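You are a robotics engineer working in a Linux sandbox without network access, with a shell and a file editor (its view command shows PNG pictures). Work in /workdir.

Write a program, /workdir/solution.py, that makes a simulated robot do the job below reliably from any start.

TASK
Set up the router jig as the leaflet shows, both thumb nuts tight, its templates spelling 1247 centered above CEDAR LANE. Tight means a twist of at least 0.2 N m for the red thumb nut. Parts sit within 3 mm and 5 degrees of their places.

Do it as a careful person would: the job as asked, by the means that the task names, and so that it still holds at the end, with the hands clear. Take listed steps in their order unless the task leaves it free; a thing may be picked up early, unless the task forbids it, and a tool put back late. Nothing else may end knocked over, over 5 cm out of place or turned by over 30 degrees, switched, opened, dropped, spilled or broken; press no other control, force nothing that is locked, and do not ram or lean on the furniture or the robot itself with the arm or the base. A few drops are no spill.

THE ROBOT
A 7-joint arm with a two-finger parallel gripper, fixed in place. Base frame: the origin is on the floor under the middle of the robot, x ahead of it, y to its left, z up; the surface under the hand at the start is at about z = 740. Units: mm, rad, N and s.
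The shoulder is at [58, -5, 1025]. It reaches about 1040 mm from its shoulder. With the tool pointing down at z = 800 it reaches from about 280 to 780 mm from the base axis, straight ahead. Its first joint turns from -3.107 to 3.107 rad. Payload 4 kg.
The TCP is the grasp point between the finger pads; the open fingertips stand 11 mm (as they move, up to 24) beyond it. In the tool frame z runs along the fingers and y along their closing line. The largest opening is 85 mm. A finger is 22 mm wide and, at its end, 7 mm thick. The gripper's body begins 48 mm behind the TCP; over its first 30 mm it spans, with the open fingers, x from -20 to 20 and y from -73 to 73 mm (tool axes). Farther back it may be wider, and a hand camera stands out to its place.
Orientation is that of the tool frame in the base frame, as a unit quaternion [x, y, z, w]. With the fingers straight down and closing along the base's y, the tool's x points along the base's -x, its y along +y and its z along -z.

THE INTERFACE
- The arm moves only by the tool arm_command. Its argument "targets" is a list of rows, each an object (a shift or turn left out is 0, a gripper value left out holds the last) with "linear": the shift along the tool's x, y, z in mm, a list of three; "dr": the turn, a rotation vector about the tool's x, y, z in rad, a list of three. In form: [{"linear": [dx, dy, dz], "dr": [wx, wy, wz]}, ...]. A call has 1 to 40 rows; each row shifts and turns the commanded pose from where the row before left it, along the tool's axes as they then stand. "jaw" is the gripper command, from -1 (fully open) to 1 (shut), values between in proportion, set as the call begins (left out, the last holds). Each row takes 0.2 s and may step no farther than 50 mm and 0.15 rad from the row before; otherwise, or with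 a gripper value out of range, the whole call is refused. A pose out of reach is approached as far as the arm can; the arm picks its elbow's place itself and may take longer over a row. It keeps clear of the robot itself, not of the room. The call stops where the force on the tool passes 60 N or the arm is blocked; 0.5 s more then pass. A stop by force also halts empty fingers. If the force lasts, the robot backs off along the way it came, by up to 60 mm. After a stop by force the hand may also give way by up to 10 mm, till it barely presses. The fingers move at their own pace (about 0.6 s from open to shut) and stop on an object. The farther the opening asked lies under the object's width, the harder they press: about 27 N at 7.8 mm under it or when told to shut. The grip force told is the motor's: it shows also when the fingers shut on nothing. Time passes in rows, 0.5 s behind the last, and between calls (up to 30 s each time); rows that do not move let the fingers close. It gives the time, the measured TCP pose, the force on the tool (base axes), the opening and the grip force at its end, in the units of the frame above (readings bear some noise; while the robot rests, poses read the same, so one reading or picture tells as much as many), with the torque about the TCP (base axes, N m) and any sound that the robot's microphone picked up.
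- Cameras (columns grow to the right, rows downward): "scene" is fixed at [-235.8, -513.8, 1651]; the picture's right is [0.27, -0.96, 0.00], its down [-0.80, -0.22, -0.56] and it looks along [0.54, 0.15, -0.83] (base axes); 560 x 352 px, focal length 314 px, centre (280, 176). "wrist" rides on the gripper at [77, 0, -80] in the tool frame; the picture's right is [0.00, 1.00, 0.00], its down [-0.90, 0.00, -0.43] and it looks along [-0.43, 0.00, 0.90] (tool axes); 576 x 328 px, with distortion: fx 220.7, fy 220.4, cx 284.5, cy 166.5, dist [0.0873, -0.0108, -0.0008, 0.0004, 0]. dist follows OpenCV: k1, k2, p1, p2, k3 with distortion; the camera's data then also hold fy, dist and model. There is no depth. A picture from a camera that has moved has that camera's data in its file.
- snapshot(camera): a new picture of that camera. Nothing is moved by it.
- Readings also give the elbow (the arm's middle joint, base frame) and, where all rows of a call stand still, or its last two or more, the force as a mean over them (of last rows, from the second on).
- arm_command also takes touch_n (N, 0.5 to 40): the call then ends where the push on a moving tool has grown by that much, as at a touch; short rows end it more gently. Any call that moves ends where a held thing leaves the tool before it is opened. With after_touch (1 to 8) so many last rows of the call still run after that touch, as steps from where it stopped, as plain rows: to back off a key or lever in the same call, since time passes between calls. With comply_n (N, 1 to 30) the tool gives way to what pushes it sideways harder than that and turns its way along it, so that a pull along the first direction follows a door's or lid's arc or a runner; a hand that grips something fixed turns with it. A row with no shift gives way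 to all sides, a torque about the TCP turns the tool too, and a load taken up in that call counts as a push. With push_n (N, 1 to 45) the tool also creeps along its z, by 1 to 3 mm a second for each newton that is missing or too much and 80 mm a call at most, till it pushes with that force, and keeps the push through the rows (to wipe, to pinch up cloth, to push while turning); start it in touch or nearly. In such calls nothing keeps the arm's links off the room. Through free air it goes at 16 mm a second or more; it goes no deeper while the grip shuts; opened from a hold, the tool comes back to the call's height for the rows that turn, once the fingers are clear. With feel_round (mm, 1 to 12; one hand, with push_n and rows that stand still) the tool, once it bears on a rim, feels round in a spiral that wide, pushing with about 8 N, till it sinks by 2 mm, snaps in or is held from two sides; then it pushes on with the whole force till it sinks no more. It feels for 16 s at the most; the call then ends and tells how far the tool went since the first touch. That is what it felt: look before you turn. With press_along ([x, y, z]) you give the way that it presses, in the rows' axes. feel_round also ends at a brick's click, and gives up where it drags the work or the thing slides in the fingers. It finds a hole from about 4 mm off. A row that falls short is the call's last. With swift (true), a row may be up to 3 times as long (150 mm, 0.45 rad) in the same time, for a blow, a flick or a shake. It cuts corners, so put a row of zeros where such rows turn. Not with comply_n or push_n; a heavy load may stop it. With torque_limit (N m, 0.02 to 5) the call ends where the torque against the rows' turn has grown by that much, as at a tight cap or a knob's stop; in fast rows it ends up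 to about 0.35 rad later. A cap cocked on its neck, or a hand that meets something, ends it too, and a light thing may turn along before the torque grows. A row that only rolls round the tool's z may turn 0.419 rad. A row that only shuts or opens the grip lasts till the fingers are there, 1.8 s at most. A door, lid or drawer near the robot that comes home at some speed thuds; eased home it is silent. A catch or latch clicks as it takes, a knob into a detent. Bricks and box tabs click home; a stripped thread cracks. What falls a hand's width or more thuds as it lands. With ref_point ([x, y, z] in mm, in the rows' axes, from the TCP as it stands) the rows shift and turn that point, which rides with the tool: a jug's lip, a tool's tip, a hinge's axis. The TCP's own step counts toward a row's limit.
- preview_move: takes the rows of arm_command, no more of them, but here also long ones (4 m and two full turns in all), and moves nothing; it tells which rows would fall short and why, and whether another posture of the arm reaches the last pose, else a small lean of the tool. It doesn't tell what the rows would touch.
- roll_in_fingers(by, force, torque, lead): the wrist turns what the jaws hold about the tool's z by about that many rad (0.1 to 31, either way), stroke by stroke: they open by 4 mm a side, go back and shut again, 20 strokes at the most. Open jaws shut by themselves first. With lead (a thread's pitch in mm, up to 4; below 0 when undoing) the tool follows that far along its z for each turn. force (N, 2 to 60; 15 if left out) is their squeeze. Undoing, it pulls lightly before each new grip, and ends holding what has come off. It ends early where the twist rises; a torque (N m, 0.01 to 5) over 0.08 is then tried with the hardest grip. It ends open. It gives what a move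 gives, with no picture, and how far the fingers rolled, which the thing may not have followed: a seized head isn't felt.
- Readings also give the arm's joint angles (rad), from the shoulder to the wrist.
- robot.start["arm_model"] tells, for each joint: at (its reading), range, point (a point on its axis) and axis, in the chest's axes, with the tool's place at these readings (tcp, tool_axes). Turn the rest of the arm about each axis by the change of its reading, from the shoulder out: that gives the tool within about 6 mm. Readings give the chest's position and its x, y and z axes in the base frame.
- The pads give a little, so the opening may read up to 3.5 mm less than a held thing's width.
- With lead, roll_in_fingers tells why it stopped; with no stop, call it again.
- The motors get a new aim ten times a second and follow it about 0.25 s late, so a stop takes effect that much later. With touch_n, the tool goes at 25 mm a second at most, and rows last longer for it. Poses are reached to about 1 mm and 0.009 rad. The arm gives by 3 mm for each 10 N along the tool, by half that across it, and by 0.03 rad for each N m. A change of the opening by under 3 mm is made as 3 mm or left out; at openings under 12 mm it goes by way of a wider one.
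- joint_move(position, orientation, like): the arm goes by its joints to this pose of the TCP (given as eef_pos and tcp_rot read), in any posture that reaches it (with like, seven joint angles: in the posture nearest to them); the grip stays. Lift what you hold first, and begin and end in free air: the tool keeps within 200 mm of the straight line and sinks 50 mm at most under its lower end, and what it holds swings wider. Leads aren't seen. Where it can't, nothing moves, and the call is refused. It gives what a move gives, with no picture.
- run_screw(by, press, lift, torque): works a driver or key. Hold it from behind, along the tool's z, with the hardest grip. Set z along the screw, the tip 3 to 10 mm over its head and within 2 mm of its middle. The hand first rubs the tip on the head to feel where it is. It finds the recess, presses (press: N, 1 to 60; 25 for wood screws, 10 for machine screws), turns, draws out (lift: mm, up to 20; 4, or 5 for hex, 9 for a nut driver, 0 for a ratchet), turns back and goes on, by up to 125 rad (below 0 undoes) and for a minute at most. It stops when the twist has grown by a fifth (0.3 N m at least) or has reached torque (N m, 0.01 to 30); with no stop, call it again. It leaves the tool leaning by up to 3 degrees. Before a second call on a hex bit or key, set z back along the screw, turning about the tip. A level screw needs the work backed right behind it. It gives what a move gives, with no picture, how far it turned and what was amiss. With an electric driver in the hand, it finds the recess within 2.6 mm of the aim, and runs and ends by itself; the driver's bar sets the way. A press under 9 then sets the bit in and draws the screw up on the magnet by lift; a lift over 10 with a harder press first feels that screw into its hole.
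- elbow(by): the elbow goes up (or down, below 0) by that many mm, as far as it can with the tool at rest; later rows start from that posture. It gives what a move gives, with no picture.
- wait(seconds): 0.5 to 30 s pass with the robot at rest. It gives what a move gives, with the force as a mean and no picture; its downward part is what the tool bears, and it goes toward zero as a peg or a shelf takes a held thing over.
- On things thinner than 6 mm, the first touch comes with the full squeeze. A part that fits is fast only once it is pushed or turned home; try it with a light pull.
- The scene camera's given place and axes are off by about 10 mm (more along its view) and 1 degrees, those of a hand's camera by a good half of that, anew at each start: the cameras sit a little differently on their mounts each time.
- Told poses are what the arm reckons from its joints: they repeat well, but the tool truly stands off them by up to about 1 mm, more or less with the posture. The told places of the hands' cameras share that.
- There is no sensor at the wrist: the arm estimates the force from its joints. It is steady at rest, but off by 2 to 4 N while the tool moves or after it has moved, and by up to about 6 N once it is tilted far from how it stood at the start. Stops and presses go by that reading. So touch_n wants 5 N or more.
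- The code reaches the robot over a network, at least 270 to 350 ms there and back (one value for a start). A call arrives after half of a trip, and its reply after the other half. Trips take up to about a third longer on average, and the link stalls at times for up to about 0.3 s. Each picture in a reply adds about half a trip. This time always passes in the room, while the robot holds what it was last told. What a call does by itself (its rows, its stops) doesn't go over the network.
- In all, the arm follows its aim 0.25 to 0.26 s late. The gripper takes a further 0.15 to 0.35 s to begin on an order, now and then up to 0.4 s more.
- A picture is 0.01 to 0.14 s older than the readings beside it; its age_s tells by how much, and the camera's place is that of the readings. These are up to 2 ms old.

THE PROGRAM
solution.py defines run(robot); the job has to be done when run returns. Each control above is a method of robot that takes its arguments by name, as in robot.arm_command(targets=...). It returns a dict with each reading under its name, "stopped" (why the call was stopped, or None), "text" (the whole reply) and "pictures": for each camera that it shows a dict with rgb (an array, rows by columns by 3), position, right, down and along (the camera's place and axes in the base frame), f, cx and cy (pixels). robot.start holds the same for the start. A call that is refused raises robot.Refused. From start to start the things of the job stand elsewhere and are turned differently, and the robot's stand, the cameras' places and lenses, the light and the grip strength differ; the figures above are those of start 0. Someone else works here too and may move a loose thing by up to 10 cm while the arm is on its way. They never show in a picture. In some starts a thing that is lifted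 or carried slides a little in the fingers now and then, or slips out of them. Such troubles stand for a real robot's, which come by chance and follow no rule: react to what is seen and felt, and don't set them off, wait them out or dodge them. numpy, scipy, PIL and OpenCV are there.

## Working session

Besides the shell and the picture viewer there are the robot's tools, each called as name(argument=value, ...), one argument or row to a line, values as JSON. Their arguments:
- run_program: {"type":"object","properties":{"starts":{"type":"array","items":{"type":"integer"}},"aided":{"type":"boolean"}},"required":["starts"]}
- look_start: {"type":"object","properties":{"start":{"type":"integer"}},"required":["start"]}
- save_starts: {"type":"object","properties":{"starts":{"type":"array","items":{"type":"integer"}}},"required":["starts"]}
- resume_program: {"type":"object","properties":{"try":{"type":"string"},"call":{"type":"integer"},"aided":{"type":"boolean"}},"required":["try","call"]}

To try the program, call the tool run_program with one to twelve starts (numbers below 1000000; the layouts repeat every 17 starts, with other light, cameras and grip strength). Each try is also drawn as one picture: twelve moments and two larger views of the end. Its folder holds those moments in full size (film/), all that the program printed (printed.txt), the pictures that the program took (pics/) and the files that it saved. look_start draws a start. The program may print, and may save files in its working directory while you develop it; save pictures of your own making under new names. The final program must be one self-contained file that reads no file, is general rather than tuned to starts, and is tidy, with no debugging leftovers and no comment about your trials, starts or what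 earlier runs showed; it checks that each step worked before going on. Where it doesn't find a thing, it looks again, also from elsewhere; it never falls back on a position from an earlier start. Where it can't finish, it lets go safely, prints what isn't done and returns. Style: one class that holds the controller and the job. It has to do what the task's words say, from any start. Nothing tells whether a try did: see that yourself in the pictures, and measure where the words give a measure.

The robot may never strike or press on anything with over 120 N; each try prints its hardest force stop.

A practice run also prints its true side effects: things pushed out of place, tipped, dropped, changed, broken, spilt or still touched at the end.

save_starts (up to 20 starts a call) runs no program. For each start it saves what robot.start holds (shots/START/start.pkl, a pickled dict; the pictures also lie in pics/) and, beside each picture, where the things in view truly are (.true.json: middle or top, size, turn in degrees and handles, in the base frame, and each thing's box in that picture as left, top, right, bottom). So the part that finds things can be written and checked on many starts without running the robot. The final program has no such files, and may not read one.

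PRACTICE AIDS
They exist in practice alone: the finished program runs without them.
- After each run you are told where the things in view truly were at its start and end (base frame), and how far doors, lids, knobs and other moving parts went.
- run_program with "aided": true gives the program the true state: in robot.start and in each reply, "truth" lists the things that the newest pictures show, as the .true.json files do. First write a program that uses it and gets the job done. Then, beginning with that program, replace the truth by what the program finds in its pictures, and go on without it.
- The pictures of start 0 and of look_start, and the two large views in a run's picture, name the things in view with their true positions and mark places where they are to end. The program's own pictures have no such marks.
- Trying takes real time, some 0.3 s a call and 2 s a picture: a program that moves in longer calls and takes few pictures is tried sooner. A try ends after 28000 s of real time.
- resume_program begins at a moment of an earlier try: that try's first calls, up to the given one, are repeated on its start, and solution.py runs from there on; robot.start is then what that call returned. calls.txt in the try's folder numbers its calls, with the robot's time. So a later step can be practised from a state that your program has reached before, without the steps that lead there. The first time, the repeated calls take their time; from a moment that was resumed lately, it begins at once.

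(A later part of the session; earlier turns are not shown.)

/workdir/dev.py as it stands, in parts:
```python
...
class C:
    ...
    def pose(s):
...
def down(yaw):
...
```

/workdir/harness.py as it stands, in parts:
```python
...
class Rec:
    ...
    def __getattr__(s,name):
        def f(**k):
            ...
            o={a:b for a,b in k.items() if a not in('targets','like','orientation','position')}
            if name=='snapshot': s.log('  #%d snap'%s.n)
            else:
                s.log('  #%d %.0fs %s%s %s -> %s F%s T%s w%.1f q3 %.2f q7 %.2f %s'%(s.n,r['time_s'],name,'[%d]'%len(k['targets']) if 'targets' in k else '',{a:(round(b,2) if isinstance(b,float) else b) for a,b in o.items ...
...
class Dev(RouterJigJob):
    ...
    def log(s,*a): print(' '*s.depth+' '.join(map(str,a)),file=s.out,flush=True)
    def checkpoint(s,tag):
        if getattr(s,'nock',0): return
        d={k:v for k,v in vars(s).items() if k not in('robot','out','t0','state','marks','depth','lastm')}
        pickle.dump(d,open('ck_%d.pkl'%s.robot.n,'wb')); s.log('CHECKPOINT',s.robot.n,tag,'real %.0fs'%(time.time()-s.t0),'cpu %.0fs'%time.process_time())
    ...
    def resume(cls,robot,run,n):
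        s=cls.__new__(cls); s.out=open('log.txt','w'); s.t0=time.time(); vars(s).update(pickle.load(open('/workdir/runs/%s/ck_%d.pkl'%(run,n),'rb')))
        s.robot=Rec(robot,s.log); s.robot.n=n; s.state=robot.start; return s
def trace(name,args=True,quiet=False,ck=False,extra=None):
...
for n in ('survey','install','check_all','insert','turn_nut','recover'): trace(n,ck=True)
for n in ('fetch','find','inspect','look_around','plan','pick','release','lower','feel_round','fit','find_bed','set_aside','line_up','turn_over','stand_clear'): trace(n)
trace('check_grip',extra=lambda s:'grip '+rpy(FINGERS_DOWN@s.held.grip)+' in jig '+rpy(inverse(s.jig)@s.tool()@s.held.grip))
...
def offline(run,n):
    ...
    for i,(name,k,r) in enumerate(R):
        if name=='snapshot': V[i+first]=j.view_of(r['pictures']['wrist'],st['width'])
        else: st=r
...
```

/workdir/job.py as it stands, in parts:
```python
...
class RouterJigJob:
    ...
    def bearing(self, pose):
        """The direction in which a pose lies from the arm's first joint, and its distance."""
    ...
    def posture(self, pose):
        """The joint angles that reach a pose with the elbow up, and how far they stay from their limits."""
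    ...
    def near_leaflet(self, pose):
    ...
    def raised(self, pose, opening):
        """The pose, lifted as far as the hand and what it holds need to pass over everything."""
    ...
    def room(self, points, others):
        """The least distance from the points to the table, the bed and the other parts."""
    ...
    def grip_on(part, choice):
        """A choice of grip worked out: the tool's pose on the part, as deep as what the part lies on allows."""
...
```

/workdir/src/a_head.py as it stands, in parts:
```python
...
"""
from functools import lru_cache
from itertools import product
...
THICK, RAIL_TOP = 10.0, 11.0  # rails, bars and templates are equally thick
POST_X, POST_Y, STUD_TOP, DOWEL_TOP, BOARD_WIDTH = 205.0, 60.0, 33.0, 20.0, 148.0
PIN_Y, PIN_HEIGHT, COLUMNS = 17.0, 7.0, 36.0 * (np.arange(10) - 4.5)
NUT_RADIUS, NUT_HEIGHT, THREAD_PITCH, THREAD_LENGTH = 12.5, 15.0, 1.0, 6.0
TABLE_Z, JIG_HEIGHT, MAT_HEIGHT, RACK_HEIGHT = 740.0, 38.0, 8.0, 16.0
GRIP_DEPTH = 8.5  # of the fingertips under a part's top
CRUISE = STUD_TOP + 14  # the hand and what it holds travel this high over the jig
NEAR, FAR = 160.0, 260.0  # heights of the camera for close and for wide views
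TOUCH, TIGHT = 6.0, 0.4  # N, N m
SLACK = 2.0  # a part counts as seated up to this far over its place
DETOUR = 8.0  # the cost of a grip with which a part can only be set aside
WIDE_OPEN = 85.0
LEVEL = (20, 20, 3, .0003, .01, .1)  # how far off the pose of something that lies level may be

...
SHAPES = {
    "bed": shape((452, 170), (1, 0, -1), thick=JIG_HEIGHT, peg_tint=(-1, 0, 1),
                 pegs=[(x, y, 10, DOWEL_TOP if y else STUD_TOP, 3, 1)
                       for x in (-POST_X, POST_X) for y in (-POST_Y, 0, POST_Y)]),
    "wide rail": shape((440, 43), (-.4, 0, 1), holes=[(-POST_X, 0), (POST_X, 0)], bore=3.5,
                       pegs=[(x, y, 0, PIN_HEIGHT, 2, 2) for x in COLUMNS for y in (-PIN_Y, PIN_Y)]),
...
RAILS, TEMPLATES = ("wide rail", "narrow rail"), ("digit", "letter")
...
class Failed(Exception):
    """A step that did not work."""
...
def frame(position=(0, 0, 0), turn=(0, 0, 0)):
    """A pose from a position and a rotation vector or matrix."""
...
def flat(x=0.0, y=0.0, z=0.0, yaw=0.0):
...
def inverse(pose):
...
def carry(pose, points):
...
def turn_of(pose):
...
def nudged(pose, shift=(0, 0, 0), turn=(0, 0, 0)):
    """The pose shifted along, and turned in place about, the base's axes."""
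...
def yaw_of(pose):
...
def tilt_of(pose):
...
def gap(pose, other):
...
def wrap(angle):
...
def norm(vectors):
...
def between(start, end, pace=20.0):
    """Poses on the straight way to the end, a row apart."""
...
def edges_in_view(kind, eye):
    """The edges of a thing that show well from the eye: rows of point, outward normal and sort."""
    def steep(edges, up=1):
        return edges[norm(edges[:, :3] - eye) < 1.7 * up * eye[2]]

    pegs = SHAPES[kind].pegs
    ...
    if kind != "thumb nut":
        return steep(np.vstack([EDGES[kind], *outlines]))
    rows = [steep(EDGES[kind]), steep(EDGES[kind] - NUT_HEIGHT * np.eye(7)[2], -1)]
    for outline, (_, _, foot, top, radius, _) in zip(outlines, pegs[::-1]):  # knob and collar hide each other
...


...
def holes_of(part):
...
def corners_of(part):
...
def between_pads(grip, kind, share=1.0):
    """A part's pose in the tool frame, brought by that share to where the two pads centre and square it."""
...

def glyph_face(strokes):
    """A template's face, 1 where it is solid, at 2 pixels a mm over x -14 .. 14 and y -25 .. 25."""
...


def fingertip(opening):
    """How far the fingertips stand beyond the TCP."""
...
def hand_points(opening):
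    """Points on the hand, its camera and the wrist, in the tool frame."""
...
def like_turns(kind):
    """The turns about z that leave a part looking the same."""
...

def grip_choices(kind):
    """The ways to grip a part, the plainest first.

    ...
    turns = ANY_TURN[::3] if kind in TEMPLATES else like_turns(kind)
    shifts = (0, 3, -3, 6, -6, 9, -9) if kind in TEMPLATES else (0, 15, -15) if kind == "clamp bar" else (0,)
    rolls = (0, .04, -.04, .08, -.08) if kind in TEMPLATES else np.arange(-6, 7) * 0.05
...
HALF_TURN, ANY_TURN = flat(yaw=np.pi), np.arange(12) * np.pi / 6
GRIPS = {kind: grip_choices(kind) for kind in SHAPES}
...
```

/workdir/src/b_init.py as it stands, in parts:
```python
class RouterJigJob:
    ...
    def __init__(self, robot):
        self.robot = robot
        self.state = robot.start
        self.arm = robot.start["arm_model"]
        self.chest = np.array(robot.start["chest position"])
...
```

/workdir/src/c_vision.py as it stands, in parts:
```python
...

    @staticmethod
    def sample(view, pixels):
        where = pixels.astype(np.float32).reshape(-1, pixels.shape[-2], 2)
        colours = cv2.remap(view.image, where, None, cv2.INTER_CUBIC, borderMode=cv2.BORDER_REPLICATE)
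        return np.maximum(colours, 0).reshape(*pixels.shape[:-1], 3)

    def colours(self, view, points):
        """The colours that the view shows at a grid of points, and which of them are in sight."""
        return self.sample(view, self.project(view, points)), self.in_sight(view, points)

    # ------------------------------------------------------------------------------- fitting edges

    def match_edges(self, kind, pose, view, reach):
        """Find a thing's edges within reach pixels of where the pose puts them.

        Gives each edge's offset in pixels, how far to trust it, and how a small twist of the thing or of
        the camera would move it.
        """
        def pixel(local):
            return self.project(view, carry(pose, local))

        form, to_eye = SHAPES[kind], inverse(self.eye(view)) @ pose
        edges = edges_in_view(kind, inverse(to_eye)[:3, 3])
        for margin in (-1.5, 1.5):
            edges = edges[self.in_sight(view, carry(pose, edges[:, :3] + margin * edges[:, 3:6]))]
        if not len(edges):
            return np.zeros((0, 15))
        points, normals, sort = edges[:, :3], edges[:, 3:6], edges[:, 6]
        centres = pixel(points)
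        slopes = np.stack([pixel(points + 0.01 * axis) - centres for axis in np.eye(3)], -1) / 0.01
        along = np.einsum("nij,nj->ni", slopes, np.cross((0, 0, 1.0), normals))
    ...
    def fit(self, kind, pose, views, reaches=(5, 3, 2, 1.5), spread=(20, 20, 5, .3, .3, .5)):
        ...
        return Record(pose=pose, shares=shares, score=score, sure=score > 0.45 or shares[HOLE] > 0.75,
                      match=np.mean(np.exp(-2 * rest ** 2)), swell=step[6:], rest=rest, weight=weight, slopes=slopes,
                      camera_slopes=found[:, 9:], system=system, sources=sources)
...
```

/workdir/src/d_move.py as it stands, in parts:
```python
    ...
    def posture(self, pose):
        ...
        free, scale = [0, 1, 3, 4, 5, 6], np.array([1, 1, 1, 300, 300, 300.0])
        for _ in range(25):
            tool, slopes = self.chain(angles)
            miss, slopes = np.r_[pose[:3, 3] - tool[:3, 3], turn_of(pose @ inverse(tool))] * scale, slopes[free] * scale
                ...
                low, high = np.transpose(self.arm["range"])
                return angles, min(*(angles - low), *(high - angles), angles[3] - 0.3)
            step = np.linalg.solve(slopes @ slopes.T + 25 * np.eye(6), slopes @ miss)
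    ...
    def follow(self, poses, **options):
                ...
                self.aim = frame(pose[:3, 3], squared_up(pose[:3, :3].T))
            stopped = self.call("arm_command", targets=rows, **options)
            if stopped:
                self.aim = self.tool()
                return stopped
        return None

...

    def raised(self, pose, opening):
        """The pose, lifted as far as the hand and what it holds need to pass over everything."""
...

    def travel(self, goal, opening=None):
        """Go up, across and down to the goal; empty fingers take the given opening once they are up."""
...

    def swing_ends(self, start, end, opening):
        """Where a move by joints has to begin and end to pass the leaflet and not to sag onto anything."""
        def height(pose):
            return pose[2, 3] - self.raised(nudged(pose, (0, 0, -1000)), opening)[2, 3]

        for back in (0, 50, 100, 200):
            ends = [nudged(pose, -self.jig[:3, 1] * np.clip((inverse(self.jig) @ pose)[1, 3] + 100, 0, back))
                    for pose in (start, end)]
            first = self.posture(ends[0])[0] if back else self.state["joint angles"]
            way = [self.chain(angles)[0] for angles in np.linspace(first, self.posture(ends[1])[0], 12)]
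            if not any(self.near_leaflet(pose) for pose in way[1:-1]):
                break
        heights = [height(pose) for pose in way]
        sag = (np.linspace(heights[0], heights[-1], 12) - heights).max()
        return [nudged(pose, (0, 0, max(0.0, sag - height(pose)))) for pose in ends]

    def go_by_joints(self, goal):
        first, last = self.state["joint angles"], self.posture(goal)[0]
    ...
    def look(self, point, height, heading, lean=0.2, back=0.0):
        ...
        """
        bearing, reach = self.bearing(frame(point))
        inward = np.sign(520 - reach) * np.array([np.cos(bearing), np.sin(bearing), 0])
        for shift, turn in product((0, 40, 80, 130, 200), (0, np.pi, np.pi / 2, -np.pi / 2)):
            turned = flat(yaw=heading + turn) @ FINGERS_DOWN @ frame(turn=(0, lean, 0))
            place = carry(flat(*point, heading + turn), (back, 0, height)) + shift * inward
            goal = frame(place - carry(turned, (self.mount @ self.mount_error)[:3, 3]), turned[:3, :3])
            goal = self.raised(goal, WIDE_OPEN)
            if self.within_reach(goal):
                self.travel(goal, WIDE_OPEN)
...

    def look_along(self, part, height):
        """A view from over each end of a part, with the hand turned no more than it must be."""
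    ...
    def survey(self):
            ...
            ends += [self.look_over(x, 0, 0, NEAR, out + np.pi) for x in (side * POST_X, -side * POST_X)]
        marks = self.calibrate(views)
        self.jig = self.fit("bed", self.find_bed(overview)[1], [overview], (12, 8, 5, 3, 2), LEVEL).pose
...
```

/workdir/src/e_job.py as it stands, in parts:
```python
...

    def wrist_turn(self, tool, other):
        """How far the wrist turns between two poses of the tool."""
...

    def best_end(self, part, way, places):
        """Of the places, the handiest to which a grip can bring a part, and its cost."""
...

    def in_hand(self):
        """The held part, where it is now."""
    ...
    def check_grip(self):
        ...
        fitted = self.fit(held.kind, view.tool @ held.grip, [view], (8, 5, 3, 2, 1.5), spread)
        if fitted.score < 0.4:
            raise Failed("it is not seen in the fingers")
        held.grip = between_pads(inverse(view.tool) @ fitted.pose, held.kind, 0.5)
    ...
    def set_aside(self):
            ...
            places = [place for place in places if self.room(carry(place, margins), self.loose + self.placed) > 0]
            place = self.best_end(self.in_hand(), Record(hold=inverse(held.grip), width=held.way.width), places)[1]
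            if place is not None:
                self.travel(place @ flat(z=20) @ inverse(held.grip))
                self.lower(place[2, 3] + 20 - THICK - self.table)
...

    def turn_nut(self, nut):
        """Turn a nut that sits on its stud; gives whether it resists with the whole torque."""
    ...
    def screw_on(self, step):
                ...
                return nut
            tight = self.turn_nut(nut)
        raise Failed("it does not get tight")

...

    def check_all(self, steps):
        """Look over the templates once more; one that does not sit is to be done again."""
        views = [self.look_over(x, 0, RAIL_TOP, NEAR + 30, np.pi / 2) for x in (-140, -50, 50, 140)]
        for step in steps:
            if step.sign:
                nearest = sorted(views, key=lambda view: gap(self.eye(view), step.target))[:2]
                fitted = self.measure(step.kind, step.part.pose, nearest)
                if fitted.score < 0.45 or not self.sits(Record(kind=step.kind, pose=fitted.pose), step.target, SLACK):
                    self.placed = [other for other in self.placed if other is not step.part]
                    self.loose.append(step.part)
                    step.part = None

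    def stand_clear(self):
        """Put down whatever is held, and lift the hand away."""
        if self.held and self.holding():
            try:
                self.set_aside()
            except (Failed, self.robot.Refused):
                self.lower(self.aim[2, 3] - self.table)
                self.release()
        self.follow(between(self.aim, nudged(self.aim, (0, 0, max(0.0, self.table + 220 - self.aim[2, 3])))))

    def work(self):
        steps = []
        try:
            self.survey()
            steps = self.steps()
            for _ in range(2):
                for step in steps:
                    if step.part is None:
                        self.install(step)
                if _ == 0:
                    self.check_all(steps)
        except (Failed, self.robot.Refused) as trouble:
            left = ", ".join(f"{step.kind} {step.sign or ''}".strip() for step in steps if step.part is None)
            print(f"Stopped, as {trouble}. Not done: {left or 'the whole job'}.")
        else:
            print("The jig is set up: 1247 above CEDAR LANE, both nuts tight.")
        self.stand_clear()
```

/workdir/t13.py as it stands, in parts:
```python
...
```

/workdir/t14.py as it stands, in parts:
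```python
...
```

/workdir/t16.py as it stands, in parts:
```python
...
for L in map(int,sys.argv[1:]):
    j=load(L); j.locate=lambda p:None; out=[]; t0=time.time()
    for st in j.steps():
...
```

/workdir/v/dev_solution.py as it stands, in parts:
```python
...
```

```bash
cd /workdir && python t13.py 020_start100 && cat > t19.py <<'E'
from t14 import *
j=load(15)
print(' '.join('%s(%.0f,%.0f,%.0f,y%.0f,t%.0f)'%(p.sign or p.kind[:2],*(inverse(j.jig)@p.pose)[:3,3],np.degrees(yaw_of(inverse(j.jig)@p.pose)),np.degrees(tilt_of(p.pose))) for p in j.loose))
p=max((p for p in j.loose if p.kind=='clamp bar'),key=lambda p:j.bearing(p.pose)[1]); p.pose=flat(851.9,-101.07,758.1,np.radians(58.68))
others=[o for o in j.loose if o is not p]
n=0
for c in GRIPS['clamp bar']:
    w=j.grip_on(p,c); t=p.pose@w.hold
    if w.depth<3: continue
    a,m=j.posture(t)
    if m>-0.15:
        a2,m2=j.posture(j.raised(t,24))
        print('turn %.1f lean %.2f roll %.2f shift %d play %d depth %.1f q4 %.2f m %.2f raised q4 %.2f m %.2f leaflet %d room %.1f'%(c.turn,c.lean,c.roll,c.shift,c.play,w.depth,a[3],m,a2[3],m2,j.near_leaflet(t),j.room(carry(t,hand_points(w.opening)),others))); n+=1
        if n>25: break
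E
python t19.py
```

```text
020_start100 layout 15 22 9.8s 12457AACDEELMNRccnnttw
na(14,-133,-11,y2,t0) na(18,-234,-12,y2,t0) wi(17,-184,-13,y2,t0) cl(413,91,-22,y162,t14) cl(-453,92,-21,y-166,t0) L(-365,-166,-20,y2,t0) A(362,-98,-19,y1,t0) 1(-367,-84,-19,y2,t0) 7(422,-97,-20,y1,t0) D(361,-13,-20,y111,t0) 2(294,72,-19,y56,t0) 5(-369,-1,-19,y1,t0) C(364,-179,-18,y1,t0) N(-445,-124,-18,y61,t0) A(-294,3,-19,y81,t0) R(304,-181,-19,y1,t0) E(424,-179,-20,y1,t0) E(-430,-228,-22,y-169,t11) 4(-300,-196,-20,y-59,t0) M(-308,-82,-19,y2,t0) th(-458,25,-18,y164,t0) th(298,-28,-17,y-33,t0)
turn 0.0 lean 0.20 roll -0.15 shift 0 play 4 depth 3.5 q4 0.26 m -0.04 raised q4 -0.18 m -1.00 leaflet 0 room 11.6
turn 3.1 lean -0.20 roll 0.15 shift 0 play 4 depth 3.5 q4 0.26 m -0.04 raised q4 -0.13 m -1.00 leaflet 0 room 11.6
turn 0.0 lean 0.35 roll -0.10 shift 0 play 4 depth 5.2 q4 0.25 m -0.05 raised q4 -0.14 m -1.00 leaflet 0 room 11.6
turn 0.0 lean 0.35 roll -0.15 shift 0 play 4 depth 3.5 q4 0.47 m 0.17 raised q4 0.36 m 0.06 leaflet 0 room 11.6
turn 0.0 lean 0.20 roll -0.15 shift 0 play 2 depth 3.7 q4 0.25 m -0.05 raised q4 -0.01 m -1.00 leaflet 0 room 11.3
turn 3.1 lean -0.20 roll 0.15 shift 0 play 2 depth 3.7 q4 0.26 m -0.04 raised q4 -0.06 m -1.00 leaflet 0 room 11.3
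turn 0.0 lean 0.50 roll -0.10 shift 0 play 4 depth 5.2 q4 0.42 m 0.12 raised q4 0.33 m 0.03 leaflet 0 room 11.6
turn 0.0 lean 0.35 roll -0.10 shift 0 play 2 depth 5.4 q4 0.25 m -0.05 raised q4 -0.13 m -1.00 leaflet 0 room 11.3
turn 0.0 lean 0.65 roll -0.05 shift 0 play 4 depth 7.0 q4 0.31 m 0.01 raised q4 0.24 m -0.06 leaflet 0 room 11.5
turn 0.0 lean 0.50 roll -0.15 shift 0 play 4 depth 3.5 q4 0.58 m 0.28 raised q4 0.52 m 0.22 leaflet 0 room 11.5
turn 0.0 lean 0.35 roll -0.15 shift 0 play 2 depth 3.7 q4 0.47 m 0.17 raised q4 0.36 m 0.06 leaflet 0 room 11.3
turn 0.0 lean 0.65 roll -0.10 shift 0 play 4 depth 5.2 q4 0.50 m 0.20 raised q4 0.45 m 0.15 leaflet 0 room 11.5
turn 0.0 lean 0.20 roll -0.15 shift -15 play 4 depth 3.5 q4 0.35 m 0.05 raised q4 0.12 m -0.18 leaflet 0 room 11.6
turn 3.1 lean -0.20 roll 0.15 shift 15 play 4 depth 3.5 q4 0.35 m 0.05 raised q4 0.12 m -0.18 leaflet 0 room 11.6
turn 0.0 lean 0.50 roll -0.10 shift 0 play 2 depth 5.4 q4 0.42 m 0.12 raised q4 0.33 m 0.03 leaflet 0 room 11.3
turn 0.0 lean 0.35 roll -0.10 shift -15 play 4 depth 5.2 q4 0.32 m 0.02 raised q4 0.11 m -0.19 leaflet 0 room 11.6
turn 0.0 lean 0.65 roll -0.05 shift 0 play 2 depth 7.1 q4 0.31 m 0.01 raised q4 0.24 m -0.06 leaflet 0 room 11.3
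turn 0.0 lean 0.65 roll -0.15 shift 0 play 4 depth 3.5 q4 0.63 m 0.33 raised q4 0.60 m 0.30 leaflet 0 room 11.5
turn 0.0 lean 0.50 roll -0.15 shift 0 play 2 depth 3.7 q4 0.58 m 0.28 raised q4 0.52 m 0.22 leaflet 0 room 11.2
turn 0.0 lean 0.50 roll -0.05 shift -15 play 4 depth 7.0 q4 0.23 m -0.07 raised q4 -0.06 m -1.00 leaflet 0 room 11.5
turn 0.0 lean 0.35 roll -0.15 shift 15 play 4 depth 3.5 q4 0.42 m 0.12 raised q4 0.29 m -0.01 leaflet 0 room 11.6
turn 0.0 lean 0.35 roll -0.15 shift -15 play 4 depth 3.5 q4 0.52 m 0.22 raised q4 0.42 m 0.12 leaflet 0 room 11.6
turn 0.0 lean 0.65 roll -0.10 shift 0 play 2 depth 5.4 q4 0.50 m 0.20 raised q4 0.45 m 0.15 leaflet 0 room 11.3
turn 0.0 lean 0.20 roll -0.15 shift -15 play 2 depth 3.7 q4 0.35 m 0.05 raised q4 0.12 m -0.18 leaflet 0 room 11.3
turn 3.1 lean -0.20 roll 0.15 shift 15 play 2 depth 3.7 q4 0.35 m 0.05 raised q4 0.12 m -0.18 leaflet 0 room 11.3
turn 0.0 lean 0.50 roll -0.10 shift 15 play 4 depth 5.2 q4 0.37 m 0.07 raised q4 0.26 m -0.04 leaflet 0 room 11.6
```

```bash
cd /workdir && cp -r src v/src_before_ctx5 && python - <<'E'
import re
def sub(path,old,new,count=1):
    s=open(path).read(); assert s.count(old)>=1,(path,old[:60]); assert count!=1 or s.count(old)==1,('many',old[:60]); open(path,'w').write(s.replace(old,new))
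A,C,D,Ej='src/a_head.py','src/c_vision.py','src/d_move.py','src/e_job.py'
sub(A,'''from functools import lru_cache''','''from contextlib import suppress
from functools import lru_cache''')
sub(A,'''SLACK = 2.0  # a part counts as seated up to this far over its place
''','''SLACK = 2.0  # a part is felt to be seated up to this far over its place
''')
sub(A,'''WIDE_OPEN = 85.0
''','''LEANS = (-0.5, 0.95)  # how far the hand can lean just over the bench, camera down and camera up
WIDE_OPEN = 85.0
''')
sub(A,'''shifts = (0, 3, -3, 6, -6, 9, -9) if kind in TEMPLATES else (0, 15, -15) if kind == "clamp bar" else (0,)''',
'''shifts = (0, 3, -3, 6, -6, 9, -9) if kind in TEMPLATES else (0, 12, -12, 24, -24) if kind == "clamp bar" else (0,)''')
sub(A,'''def glyph_face(strokes):''','''def uprighted(grip):
    """A part's pose in the tool frame, turned as far as it would be left tipped when the hand sets it down."""
    lean = np.arctan2(grip[0, 2], -grip[2, 2])
    return nudged(grip, turn=(0, lean - np.clip(lean, *LEANS), 0))


def glyph_face(strokes):''')
sub(A,'''def grip_choices(kind):''','''def tipped_grips(part):
    """The ways to grip a part that has tipped over, so as to turn it upright; the best first."""
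    width, ways = SHAPES[part.kind].size[1], []
    middle, up = carry(part.pose, (0, 0, -THICK / 2)), part.pose[:3, 2]
    floor = middle[2] - THICK / 2 * abs(up[2]) - SHAPES[part.kind].size[0] / 2 * norm(up[:2])
    for turn, lean in product(ANY_TURN + np.arctan2(up[1], up[0]), np.linspace(*LEANS, 15)):
        tool = flat(*middle, turn) @ FINGERS_DOWN @ frame(turn=(0, lean, 0)) @ frame((0, 0, 3 - fingertip(width)))
        lowest = middle[2] - 3 * np.cos(lean) - 11.3 * np.sin(abs(lean))
        hold = inverse(part.pose) @ nudged(tool, (0, 0, max(0.0, floor + 1.2 - lowest)))
        left = norm(turn_of(hold @ uprighted(inverse(hold))))
        if abs(hold[2, 1]) < 0.2:
            ways.append(Record(hold=hold, width=width, opening=width + 10, depth=GRIP_DEPTH, aside=True,
                               cost=20 * left + 4 * abs(lean)))
    return sorted(ways, key=lambda way: way.cost)


def grip_on(part, choice):
    """A choice of grip worked out: the tool's pose on the part, as deep as what the part lies on allows."""
    form = SHAPES[part.kind]
    width = form.size[not choice.across]
    opening = round(width * np.cos(choice.roll) + THICK * np.sin(abs(choice.roll))) + 2 * choice.play
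    axes = flat(z=-THICK / 2, yaw=choice.turn) @ frame((choice.shift, 0, 0), (choice.roll, 0, 0))
    hand = FINGERS_DOWN @ frame(turn=(0, choice.lean, 0)) @ frame((0, 0, -fingertip(width)))
    tips = np.array([carry(axes @ hand, list(product((-11.3, 11.3), (side * width / 2, side * (opening / 2 + 7.3)),
                                                     [fingertip(width)]))) for side in (-1, 1)])
    under = np.clip(tips, *BOXES[part.kind][0]) * (1, 1, 0) - (0, 0, form.thick)
    depth = -tips[:, ::2, 2].min(1).max()
    lift = max(depth - GRIP_DEPTH, 1.2 + ((under - tips) @ part.pose[2, :3]).max())
    return Record(hold=axes @ flat(z=lift) @ hand, width=width, opening=opening, depth=depth - lift,
                  aside=choice.across, cost=choice.cost)


def grip_choices(kind):''')
# vision
sub(C,'''match=np.mean(np.exp(-2 * rest ** 2)), swell=step[6:], rest=rest''','''match=np.mean(np.exp(-2 * rest ** 2)), rest=rest''')
sub(A,'''    def steep(edges, up=1):
        return edges[norm(edges[:, :3] - eye) < 1.7 * up * eye[2]]
''','''    def steep(edges, slant):
        return edges[norm(edges[:, :3] - eye) < slant * (eye[2] - edges[:, 2] * (slant < 0))]
''')
sub(A,'''return steep(np.vstack([EDGES[kind], *outlines]))''','''return steep(np.vstack([EDGES[kind], *outlines]), 1.7)''')
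sub(A,'''rows = [steep(EDGES[kind]), steep(EDGES[kind] - NUT_HEIGHT * np.eye(7)[2], -1)]''','''rows = [steep(EDGES[kind], 3), steep(EDGES[kind] - NUT_HEIGHT * np.eye(7)[2], -3)]''')
sub(A,'''slant * (eye[2] - edges[:, 2] * (slant < 0))]''','''slant * eye[2]]''')
# moving
sub(D,'''angles[3] - 0.3)''','''angles[3] - 0.16)''')
sub(D,'''        for _ in range(25):
            tool, slopes''','''        for _ in range(30):
            tool, slopes''')
sub(D,'''            stopped = self.call("arm_command", targets=rows, **options)
            if stopped:
                self.aim = self.tool()
                return stopped
''','''            stopped = self.call("arm_command", targets=rows, **options)
            if stopped or gap(self.aim, self.tool()) > 8:
                self.aim = self.tool()
                return stopped or "the arm fell short"
''')
s=open(D).read()
a=s.index('    def raised(self'); b=s.index('    def travel(self')
s=s[:a]+'''    def clearance(self, pose, opening):
        """How far the hand and what it holds are above the height at which they pass over everything."""
        points = hand_points(round(opening))
        if self.held:
            points = np.vstack([points, corners_of(Record(kind=self.held.kind, pose=self.held.grip))])
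        return carry(pose, points)[:, 2].min() - self.jig[2, 3] - CRUISE

    def inward(self, pose):
        """The way from a pose to the middle of the arm's range."""
        bearing, reach = self.bearing(pose)
        return np.sign(520 - reach) * np.array([np.cos(bearing), np.sin(bearing), 0])

    def raised(self, pose, opening, clearance=0.0):
        """The pose lifted to that clearance, and drawn in as far as the arm needs to reach it."""
        lifted = nudged(pose, (0, 0, max(0.0, clearance - self.clearance(pose, opening))))
        drawn = (nudged(lifted, shift * self.inward(pose)) for shift in range(0, 150, 6))
        return next((pose for pose in drawn if self.posture(pose)[1] > 0.03), lifted)

'''+s[b:]
a=s.index('    def swing_ends(self'); b=s.index('    def go_by_joints(self')
s=s[:a]+'''    def swing_ends(self, start, end, opening):
        """Where a move by joints has to begin and end to pass the leaflet and not to sag onto anything."""
        for back in (0, 50, 100, 200):
            ends = [self.raised(nudged(pose, -self.jig[:3, 1] * np.clip((inverse(self.jig) @ pose)[1, 3] + 100, 0, back)),
                                opening) for pose in (start, end)]
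            first = self.posture(ends[0])[0] if back else self.state["joint angles"]
            way = [self.chain(angles)[0] for angles in np.linspace(first, self.posture(ends[1])[0], 12)]
            if not any(self.near_leaflet(pose) for pose in way[1:-1]):
                break
        heights = [self.clearance(pose, opening) for pose in way]
        sag = (np.linspace(heights[0], heights[-1], 12) - heights).max()
        return [self.raised(pose, opening, sag) for pose in ends]

'''+s[b:]
a=s.index('        bearing, reach = self.bearing(frame(point))'); b=s.index('            if self.within_reach(goal):')
s=s[:a]+'''        for shift, turn in product((0, 40, 80, 130, 200), (0, np.pi, np.pi / 2, -np.pi / 2)):
            turned = flat(yaw=heading + turn) @ FINGERS_DOWN @ frame(turn=(0, lean, 0))
            place = carry(flat(*point, heading + turn), (back, 0, height)) + shift * self.inward(frame(point))
            goal = frame(place - carry(turned, (self.mount @ self.mount_error)[:3, 3]), turned[:3, :3])
            goal = nudged(goal, (0, 0, max(0.0, -self.clearance(goal, WIDE_OPEN))))
'''+s[b:]
a=s.index('    def look_along(self')
s=s[:a]+'''    def look_twice(self, part, height):
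        """Views from over the two ends of a rail, or from over either side of a smaller part."""
        heading = yaw_of(self.aim) + wrap(2 * (yaw_of(part.pose) - yaw_of(self.aim))) / 2
        sides = carry(flat(*part.pose[:3, 3], self.bearing(part.pose)[0]), [(0, -45, 0), (0, 45, 0)])
        points = sorted(holes_of(part) if part.kind in RAILS else sides, key=lambda point: norm(point - self.aim[:3, 3]))
        return [self.look(point, height, heading) for point in points]

    def look_around(self, part):
        """See where a part has got to."""
        self.note(self.look_twice(part, FAR))

    def find_jig(self):
        """Find the bed, first where the scene camera shows it and then all around; gives a view from above it."""
        scene = self.set_balance(self.view_of(self.robot.snapshot(camera="scene")["pictures"]["scene"]))
        around = [flat(yaw=turn) @ flat(450, 0, TABLE_Z + JIG_HEIGHT, -np.pi / 2) for turn in (0, -.8, -1.6, .8, 1.6)]
        for guess in [self.find_bed(scene)[1]] + around:
            for _ in range(2):
                self.jig = guess
                overview = self.set_balance(self.look_over(0, 0, 0, FAR + 40, np.pi / 2))
                match, guess = self.find_bed(overview)
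                if match < 0.5:
                    break
                if gap(guess, self.jig) < 100:
                    self.jig = guess
                    return overview
        raise Failed("the jig is nowhere to be seen")

    def survey(self, rise):
        """Find the jig, calibrate the hand camera over the templates, and list the loose parts.

        All views are taken rise higher than usual.
        """
        self.mount_error, self.calibrated, self.table = np.eye(4), False, TABLE_Z
        overview, views, wide, ends = self.find_jig(), [], [], []
        for side in (-1, 1):
            out, x, z = np.pi * (side < 0), side * 365, rise - 20
            wide += [self.look_over(side * far, y, z, FAR, out) for far, y in ((190, -150), (340, -80), (470, -20))]
            views += [wide[-2], self.look_over(x, -65, z, 230, np.pi / 2 - side * 0.6, lean=0.6, back=-40),
                      self.look_over(x, -65, z, NEAR, np.pi / 2, lean=-0.1, back=50),
                      self.look_over(x, -65, z, 190, out + np.pi, lean=0.4)]
            ends += [self.look_over(x, 0, rise, NEAR, out + np.pi) for x in (side * POST_X, -side * POST_X)]
'''+s[s.index('        marks = self.calibrate(views)'):]
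open(D,'w').write(s)

s=open(Ej).read()
a=s.index('    @staticmethod\n    def grip_on'); b=s.index('    def wrist_turn')
s=s[:a]+s[b:]
a=s.index('    def best_end('); b=s.index('    def in_hand(self')
s=s[:a]+'''    def best_end(self, part, way, places, others):
        """Of the places, the handiest to which a grip can bring a part among the others, and its cost."""
        hold, options = inverse(uprighted(between_pads(inverse(way.hold), part.kind))), []
        for place in places:
            tool = place @ hold
            swing = norm(turn_of(place @ inverse(part.pose))) if part.kind in RAILS else 0.0
            cost = 0.25 * self.wrist_turn(part.pose @ way.hold, tool) + 3 * swing
            options.append((cost + 0.2 * abs(wrap(yaw_of(tool) - self.bearing(tool)[0])), place, tool))
        for cost, place, tool in sorted(options, key=lambda option: option[0]):
            if self.within_reach(tool) and self.within_reach(nudged(tool, (0, 0, 40))):
                if self.room(carry(tool, hand_points(way.width + 7)), others) > 0.5:
                    return cost, place
        return DETOUR, None

    def plan(self, part, target):
        """Choose a grip, and the pose to bring the part to; none if it has to be set aside and taken anew."""
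        places = [target @ flat(yaw=turn) for turn in like_turns(part.kind)]
        others = [other for other in self.loose + self.placed if other is not part and gap(other.pose, part.pose) < 350]
        tipped = part.kind == "thumb nut" and part.pose[2, 2] < 0.85
        best = Record(cost=np.inf)
        for way in tipped_grips(part) if tipped else (grip_on(part, choice) for choice in GRIPS[part.kind]):
            if way.cost > best.cost:
                break
            tool = part.pose @ way.hold
            way.cost += (0.8 * (GRIP_DEPTH - way.depth) + 0.25 * self.wrist_turn(self.aim, tool)
                         + 0.1 * max(0.0, abs(carry(inverse(self.jig) @ tool, (100, 0, -90))[0]) - 520)
                         + 5 * sum(gap(tool, tried) < 30 and abs(tool[:3, 1] @ tried[:3, 1]) > 0.9 for tried in self.blocked))
            if way.cost > best.cost or way.depth < 3:
                continue
            way.cost += 3 * max(0.0, 2 - self.room(carry(tool, hand_points(way.opening)), others))
            if way.cost < best.cost and self.within_reach(tool) and self.within_reach(tool @ frame((0, 0, -HOVER))):
                extra, way.target = (0.0, None) if way.aside else self.best_end(part, way, places, self.placed)
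                way.cost += extra + 4 * max(0.0, 0.25 - self.posture(tool)[1])
                best = min(best, way, key=lambda option: option.cost)
        if best.cost == np.inf:
            raise Failed("the arm does not reach it")
        return best

    # ---------------------------------------------------------------------------- handling a part

    def find(self, kind, sign, near):
        """The nearest loose part of that kind; if none is known the bench is searched, and again from elsewhere."""
        views, stops = [], [(x, y + shift, -20, height, heading)
                            for shift, height, heading in ((0, FAR, np.pi / 2), (-40, 200, 0))
                            for y, way in ((-150, 1), (30, -1), (-280, 1)) for x in way * np.linspace(-520, 520, 9)]
        while stops and not any((part.kind, part.sign) == (kind, sign) for part in self.loose):
            with suppress(*self.troubles):
                views = views[-4 * (kind in RAILS) or len(views):] + [self.look_over(*stops.pop(0))]
                self.note(views)
        return min((part for part in self.loose if (part.kind, part.sign) == (kind, sign)), default=None,
                   key=lambda part: gap(part.pose, near))

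    def update(self, part, fitted, view):
        """Take a loose part's pose from a fit; if that shows it to be gone, see where it has got to."""
        if not fitted.sure or (part.sign and self.read_glyph(part.kind, fitted.pose, view)[1] != part.sign):
            self.loose = [other for other in self.loose if other is not part]
            self.look_around(part)
            raise Failed("it is no longer where it was")
        part.pose = fitted.pose

    def locate(self, part):
        """Measure a loose part from two sides, and its neighbours with it."""
        views = self.look_twice(part, NEAR)
        self.update(part, self.measure(part.kind, part.pose, views), views[-1])
        self.note(views, part.pose[2, 3])
        self.loose = [other for other in self.loose if not (self.alike(other, part) and other.sign == part.sign)] + [part]

    def approach(self, part, way):
        """Bring the open fingers round a part, after a last look at it."""
        self.travel(part.pose @ way.hold @ frame((0, 0, -HOVER)), way.opening)
        view = self.snapshot()
        self.update(part, self.fit(part.kind, part.pose, [view], (6, 4, 3, 2, 1.5), (5, 5, .03, .0003, .0003, .1)), view)
        grasp = part.pose @ way.hold
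        self.move(between(self.aim, grasp @ frame((0, 0, -THICK - PIN_HEIGHT)), 15))
        if self.follow(between(self.aim, nudged(self.aim, grasp[:3, 3] - self.tool()[:3, 3]), 3), touch_n=TOUCH):
            short = gap(self.tool(), grasp)
            self.follow(between(self.aim, self.aim @ frame((0, 0, -2))))
            if short > min(3.0, way.depth - 2):
                self.blocked.append(grasp)
                raise Failed("the fingers met something")

    def pick(self, part, way):
        """Grip a loose part and lift it."""
        self.approach(part, way)
        self.set_opening(0)
        if not -4 < self.state["width"] - way.width < 2.5:
            self.set_opening(way.opening)
            self.blocked.append(self.aim)
            raise Failed("the fingers did not close on it")
        grip = between_pads(inverse(self.tool()) @ part.pose, part.kind)
        self.held = Record(kind=part.kind, sign=part.sign, grip=grip, way=way)
        self.loose = [other for other in self.loose if other is not part]
        self.vacated.append(flat(*part.pose[:3, 3], yaw_of(part.pose)))
        clear = nudged(self.aim, (0, 0, 15))
        self.move(between(self.aim, clear, 5) + between(clear, self.raised(clear, way.width)))

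'''+s[b:]
open(Ej,'w').write(s)
sub(A,'''NEAR, FAR = 160.0, 260.0''','''HOVER = 40.0  # the hand takes its last look from this far short of a grip
NEAR, FAR = 160.0, 260.0''')
sub('src/b_init.py','''        self.state = robot.start
''','''        self.troubles = (Failed, robot.Refused)
        self.state = robot.start
''')
sub(Ej,'''        if fitted.score < 0.4:
            raise Failed("it is not seen in the fingers")''','''        if not fitted.sure:
            raise Failed("it is not seen in the fingers")''')
sub(Ej,'''            place = self.best_end(self.in_hand(), Record(hold=inverse(held.grip), width=held.way.width), places)[1]
            if place is not None:
                self.travel(place @ flat(z=20) @ inverse(held.grip))''','''            way = Record(hold=inverse(held.grip), width=held.way.width)
            place = self.best_end(self.in_hand(), way, places, self.loose + self.placed)[1]
            if place is not None:
                self.travel(place @ flat(z=20) @ inverse(uprighted(held.grip)))''')
s=open(Ej).read()
a=s.index('    @staticmethod\n    def sits('); b=s.index('    def turn_nut(')
s=s[:a]+'''    @staticmethod
    def sits(part, target, slack):
        """Whether a part is seen to lie the right way round with its holes on their pegs, and not too high."""
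        holes = np.array([(*hole, 0) for hole in SHAPES[part.kind].holes])
        offsets = [carry(inverse(target) @ part.pose @ flat(yaw=turn), holes) - holes for turn in like_turns(part.kind)]
        return part.pose[2, 2] > 0.95 and any(norm(offset[:, :2]).max() < 2 and np.abs(offset[:, 2]).max() < slack + 1
                                              for offset in offsets)

    def bring(self, step, slack):
        """Get a part onto its pegs, and look to see that it is; what goes wrong on the way is done over."""
        trouble = "it does not sit on its pegs"
        for _ in range(20):
            try:
                if self.held:
                    self.recover()
                part = self.find(step.kind, step.sign, step.target)
                if part is None:
                    trouble = "it is nowhere to be seen"
                    break
                self.locate(part)
                if self.sits(part, step.target, slack):
                    return part
                self.pick(part, self.plan(part, step.target))
                if self.held.way.target is not None:
                    self.insert(self.held.way.target, step.entry, slack)
            except self.troubles as reason:
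                trouble = reason
        raise Failed(trouble)

'''+s[b:]
s=s.replace('''            tight = self.turn_nut(nut)
''','''            with suppress(*self.troubles):
                tight = self.turn_nut(nut)
''')
a=s.index('    def check_all(')
s=s[:a]+'''    def check_all(self, steps):
        """Look over the templates once more; one that does not sit is done again."""
        views = [self.look_over(x, 0, RAIL_TOP, NEAR + 30, np.pi / 2) for x in (-140, -50, 50, 140)]
        for step in steps:
            if step.sign:
                nearest = sorted(views, key=lambda view: gap(self.eye(view), step.target))[:2]
                fitted = self.measure(step.kind, step.part.pose, nearest)
                if not (fitted.sure and self.sits(Record(kind=step.kind, pose=fitted.pose), step.target, SLACK)):
                    self.placed = [other for other in self.placed if other is not step.part]
                    self.loose.append(step.part)
                    step.part = None
                    self.install(step)

    def stand_clear(self):
        """Put down whatever is held, and lift the hand away."""
        if self.held and self.holding():
            with suppress(*self.troubles):
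                self.set_aside()
        if self.held and self.holding():
            with suppress(*self.troubles):
                self.lower(self.aim[2, 3] - self.table)
                self.release()
        self.follow(between(self.aim, nudged(self.aim, (0, 0, max(0.0, self.table + 220 - self.aim[2, 3])))))

    def get_bearings(self):
        """Survey the bench, if need be again from other heights."""
        for rise in (0, 30):
            with suppress(*self.troubles):
                return self.survey(rise)
        return self.survey(-15)

    def work(self):
        steps = []
        try:
            self.get_bearings()
            steps = self.steps()
            for step in steps:
                self.install(step)
            self.check_all(steps)
        except self.troubles as trouble:
            left = ", ".join(f"{step.kind} {step.sign or ''}".strip() for step in steps if step.part is None)
            print(f"Stopped, as {trouble}. Not done: {left or ('the last check' if steps else 'the whole job')}.")
        else:
            print("The jig is set up: 1247 above CEDAR LANE, both nuts tight.")
        self.stand_clear()
'''
open(Ej,'w').write(s)
# harness
H='harness.py'
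sub(H,"""for n in ('fetch','find','inspect',""","""for n in ('find_jig','approach','find',""")
sub(H,"""if k not in('robot','out','t0','state','marks','depth','lastm')}""","""if k not in('robot','out','t0','state','marks','depth','lastm','troubles')}""")
sub(H,"""s.robot=Rec(robot,s.log); s.robot.n=n;""","""s.robot=Rec(robot,s.log); s.troubles=(Failed,robot.Refused); s.robot.n=n;""")
sub(H,"""        if name=='snapshot': V[i+first]=j.view_of(r['pictures']['wrist'],st['width'])""","""        if name=='snapshot':
            if 'wrist' in r['pictures']: V[i+first]=j.view_of(r['pictures']['wrist'],st['width'])""")
E
sh mk.sh; python -c "import job"; sed -i 's/j.locate=lambda p:None; //' t16.py; python t16.py 15 16 6 9 2 1; python t18.py 2>&1 | head -12
```

```text
15 7s cl:c8.2 d7.0 lean143 roll3 room10.4 r799 t0 | cl:c10.4 d4.1 lean160 roll-11 room11.2 r736 t14
16 6s cl:c4.6 d8.5 lean151 roll0 room11.2 r789 t0 | cl:missing | N:c9.3 d6.7 lean143 roll2 room12.0 r735 t14
6 0s th:c0.9 d8.5 lean155 roll0 room17.8 r651 t32 ASIDE | E:missing
9 3s cl:c6.5 d4.9 lean180 roll-9 room14.9 r728 t10
2 1s 
1 1s na:c4.2 d7.5 lean169 roll-3 room20.4 r215 t0
Traceback (most recent call last):
  File "/workdir/t18.py", line 4, in <module>
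    t=time.time(); f=j.fit_nut(P,[V[k] for k in ks]); print(ks,'%.1fs'%(time.time()-t),carry(inverse(j.jig)@f.pose,(0,0,-5)),(inverse(j.jig)@f.pose)[:3,2],'%.2f %.2f'%(f.score,f.match),f.shares,f.swell)
                                                                                                                                                                                                  ^^^^^^^
AttributeError: 'types.SimpleNamespace' object has no attribute 'swell'
```

```bash
cd /workdir && sed -i 's/,f.swell)/)/' t18.py && python t18.py 2>&1 | head -14; df -h /workdir | tail -1; du -sh runs; grep CHECKPOINT runs/020_start111/log.txt | tail -1
```

```text
[8] 0.3s [-461.2   -39.95  -30.16] [-0.99  0.12 -0.  ] 0.93 0.83 [0.   0.   0.93]
[10] 0.3s [-458.46  -40.91  -20.51] [-0.59 -0.14  0.8 ] 0.90 0.76 [0.  0.5 0.9]
[13] 0.3s [-461.83  -39.56  -27.49] [-1.    0.08 -0.01] 0.97 0.90 [0.   1.   0.97]
[17] 0.3s [-461.67  -38.93  -27.24] [-0.99  0.1  -0.03] 0.95 0.91 [0.   1.   0.95]
[120] 0.3s [-461.14  -39.41  -25.85] [-0.99  0.11 -0.01] 0.83 0.74 [0.   0.   0.83]
[8, 13] 0.5s [-461.19  -39.41  -26.59] [-1.    0.09 -0.04] 0.89 0.82 [0.  1.  0.9]
[10, 17] 0.5s [-462.22  -38.7   -28.4 ] [-0.99  0.1  -0.01] 0.95 0.92 [0.   1.   0.98]
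[8, 10, 13, 17, 120] 1.1s [-460.99  -39.26  -25.95] [-0.99  0.1  -0.03] 0.65 0.81 [0.   1.   0.89]
019_start17 8:(-463,-18,-11) t6 m0.99 10:(-465,-17,-26) t2 m0.93 13:(-463,-18,-23) t0 m0.76 17:(-464,-17,-26) t3 m0.88 25:(426,-5,-22) t3 m0.87 27:(425,-7,-12) t2 m0.95 29:(426,-4,-21) t1 m0.91 32:(425,-7,-18) t3 m0.85 36:(425,-6,-18) t3 m0.88
019_start20 8:(-443,7,-12) t2 m0.97 10:(-445,9,-19) t1 m0.92 23:(408,16,-20) t2 m0.93 25:(408,15,-16) t8 m0.90 27:(409,17,-20) t4 m0.95 31:(408,17,-20) t1 m0.91
019_start27 8:(-440,-17,-8) t6 m0.97 10:(-440,-15,-18) t2 m0.88 13:(-439,-16,-15) t2 m0.79 17:(-439,-16,-16) t1 m0.83 25:(416,-8,-19) t2 m0.87 27:(417,-10,-10) t11 m0.94 29:(416,-9,-17) t3 m0.92 36:(416,-9,-17) t1 m0.85
019_start31 6:(-416,-9,-19) t3 m0.85 8:(-416,-10,-12) t3 m0.97 10:(-416,-10,-16) t1 m0.89 17:(-416,-9,-17) t3 m0.85 27:(433,-23,-19) t2 m0.89 29:(433,-24,-11) t10 m0.96 31:(432,-23,-17) t3 m0.93 34:(433,-24,-17) t1 m0.80 38:(432,-24,-17) t1 m0.91
019_start25 2:(287,-155,-13) t2 m0.94 6:(-416,-10,-18) t4 m0.82 8:(-416,-11,-11) t4 m0.96 10:(-415,-8,-18) t3 m0.89 13:(-415,-10,-16) t6 m0.79 17:(-415,-9,-17) t2 m0.84 25:(290,-155,-17) t5 m0.82 29:(290,-156,-16) t8 m0.84 32:(290,-154,-13) t2 m0.89 36:(290,-156,-16) t2 m0.85 38:(291,-157,-16) t0 m0.90
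chain err [1.31 1.5  1.28] [-0.05  0.03 -0.1 ]
/dev/vda        252G  2.9G   79G   4% /
1.4G	runs
CHECKPOINT 525 end real 1076s cpu 26s
```

```bash
cd /workdir && cp v/dev_solution.py solution.py && cat > sm.sh <<'E'
#!/bin/sh
# sm.sh NNN : one-line summary + failures of each run in the batch
cd /workdir/runs
for d in $1_start*; do n=${d#*start}
echo "== $d L$((n%17)) $(grep CHECKPOINT $d/log.txt | tail -1 | cut -d' ' -f2,5,7) sim $(tail -1 $d/calls.txt | cut -d' ' -f2) feel $(grep -c '> feel_round' $d/log.txt) aside $(grep -c '> set_aside' $d/log.txt) around $(grep -c '> look_around' $d/log.txt): $(tail -1 $d/printed.txt | cut -c1-150)"
awk '/CHECKPOINT.*install/{cur=$5" "$6; ck=$2} /^ *#[0-9]/{c=$1} /FAILED/{sub(/^ */,""); sub(/FAILED in [a-z_]* : /,""); k=c; if(k!=last) print "    ck" ck, cur, c, $0; last=k}' $d/log.txt | head -${2:-8}
done
E
chmod +x sm.sh; ./sm.sh 020 3
```

```text
== 020_start100 L15 361 537s 99s sim 718.8 feel 1 aside 1 around 3: Stopped, as the arm does not reach it. Not done: clamp bar, thumb nut, thumb nut, digit 1, digit 2, digit 4, digit 7, letter C, letter E, letter D, le
    ck119 bar target=(612.45 #130 the arm does not reach it
    ck119 bar target=(612.45 #140 the arm does not reach it
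    ck119 bar target=(612.45 #150 the arm does not reach it
== 020_start102 L0 798 3054s 1745s sim 3052.1 feel 0 aside 0 around 0: Stopped, as it is nowhere to be seen. Not done: wide rail, narrow rail, narrow rail, clamp bar, clamp bar, thumb nut, thumb nut, digit 1, digit 2, dig
    ck40 rail target=(396.50 #95 it is nowhere to be seen
    ck40 rail target=(396.50 #149 it is nowhere to be seen
    ck40 rail target=(396.50 #203 it is nowhere to be seen
== 020_start105 L3 1117 780s 26s sim 1524.5 feel 1 aside 0 around 0: RecursionError: maximum recursion depth exceeded
== 020_start111 L9 525 1076s 26s sim 1407.2 feel 3 aside 1 around 0: The jig is set up: 1247 above CEDAR LANE, both nuts tight.
    ck141 bar target=(181.32 #151 it is not seen in the fingers
== 020_start115 L13 537 1121s 26s sim 1435.3 feel 7 aside 1 around 0: The jig is set up: 1247 above CEDAR LANE, both nuts tight.
```

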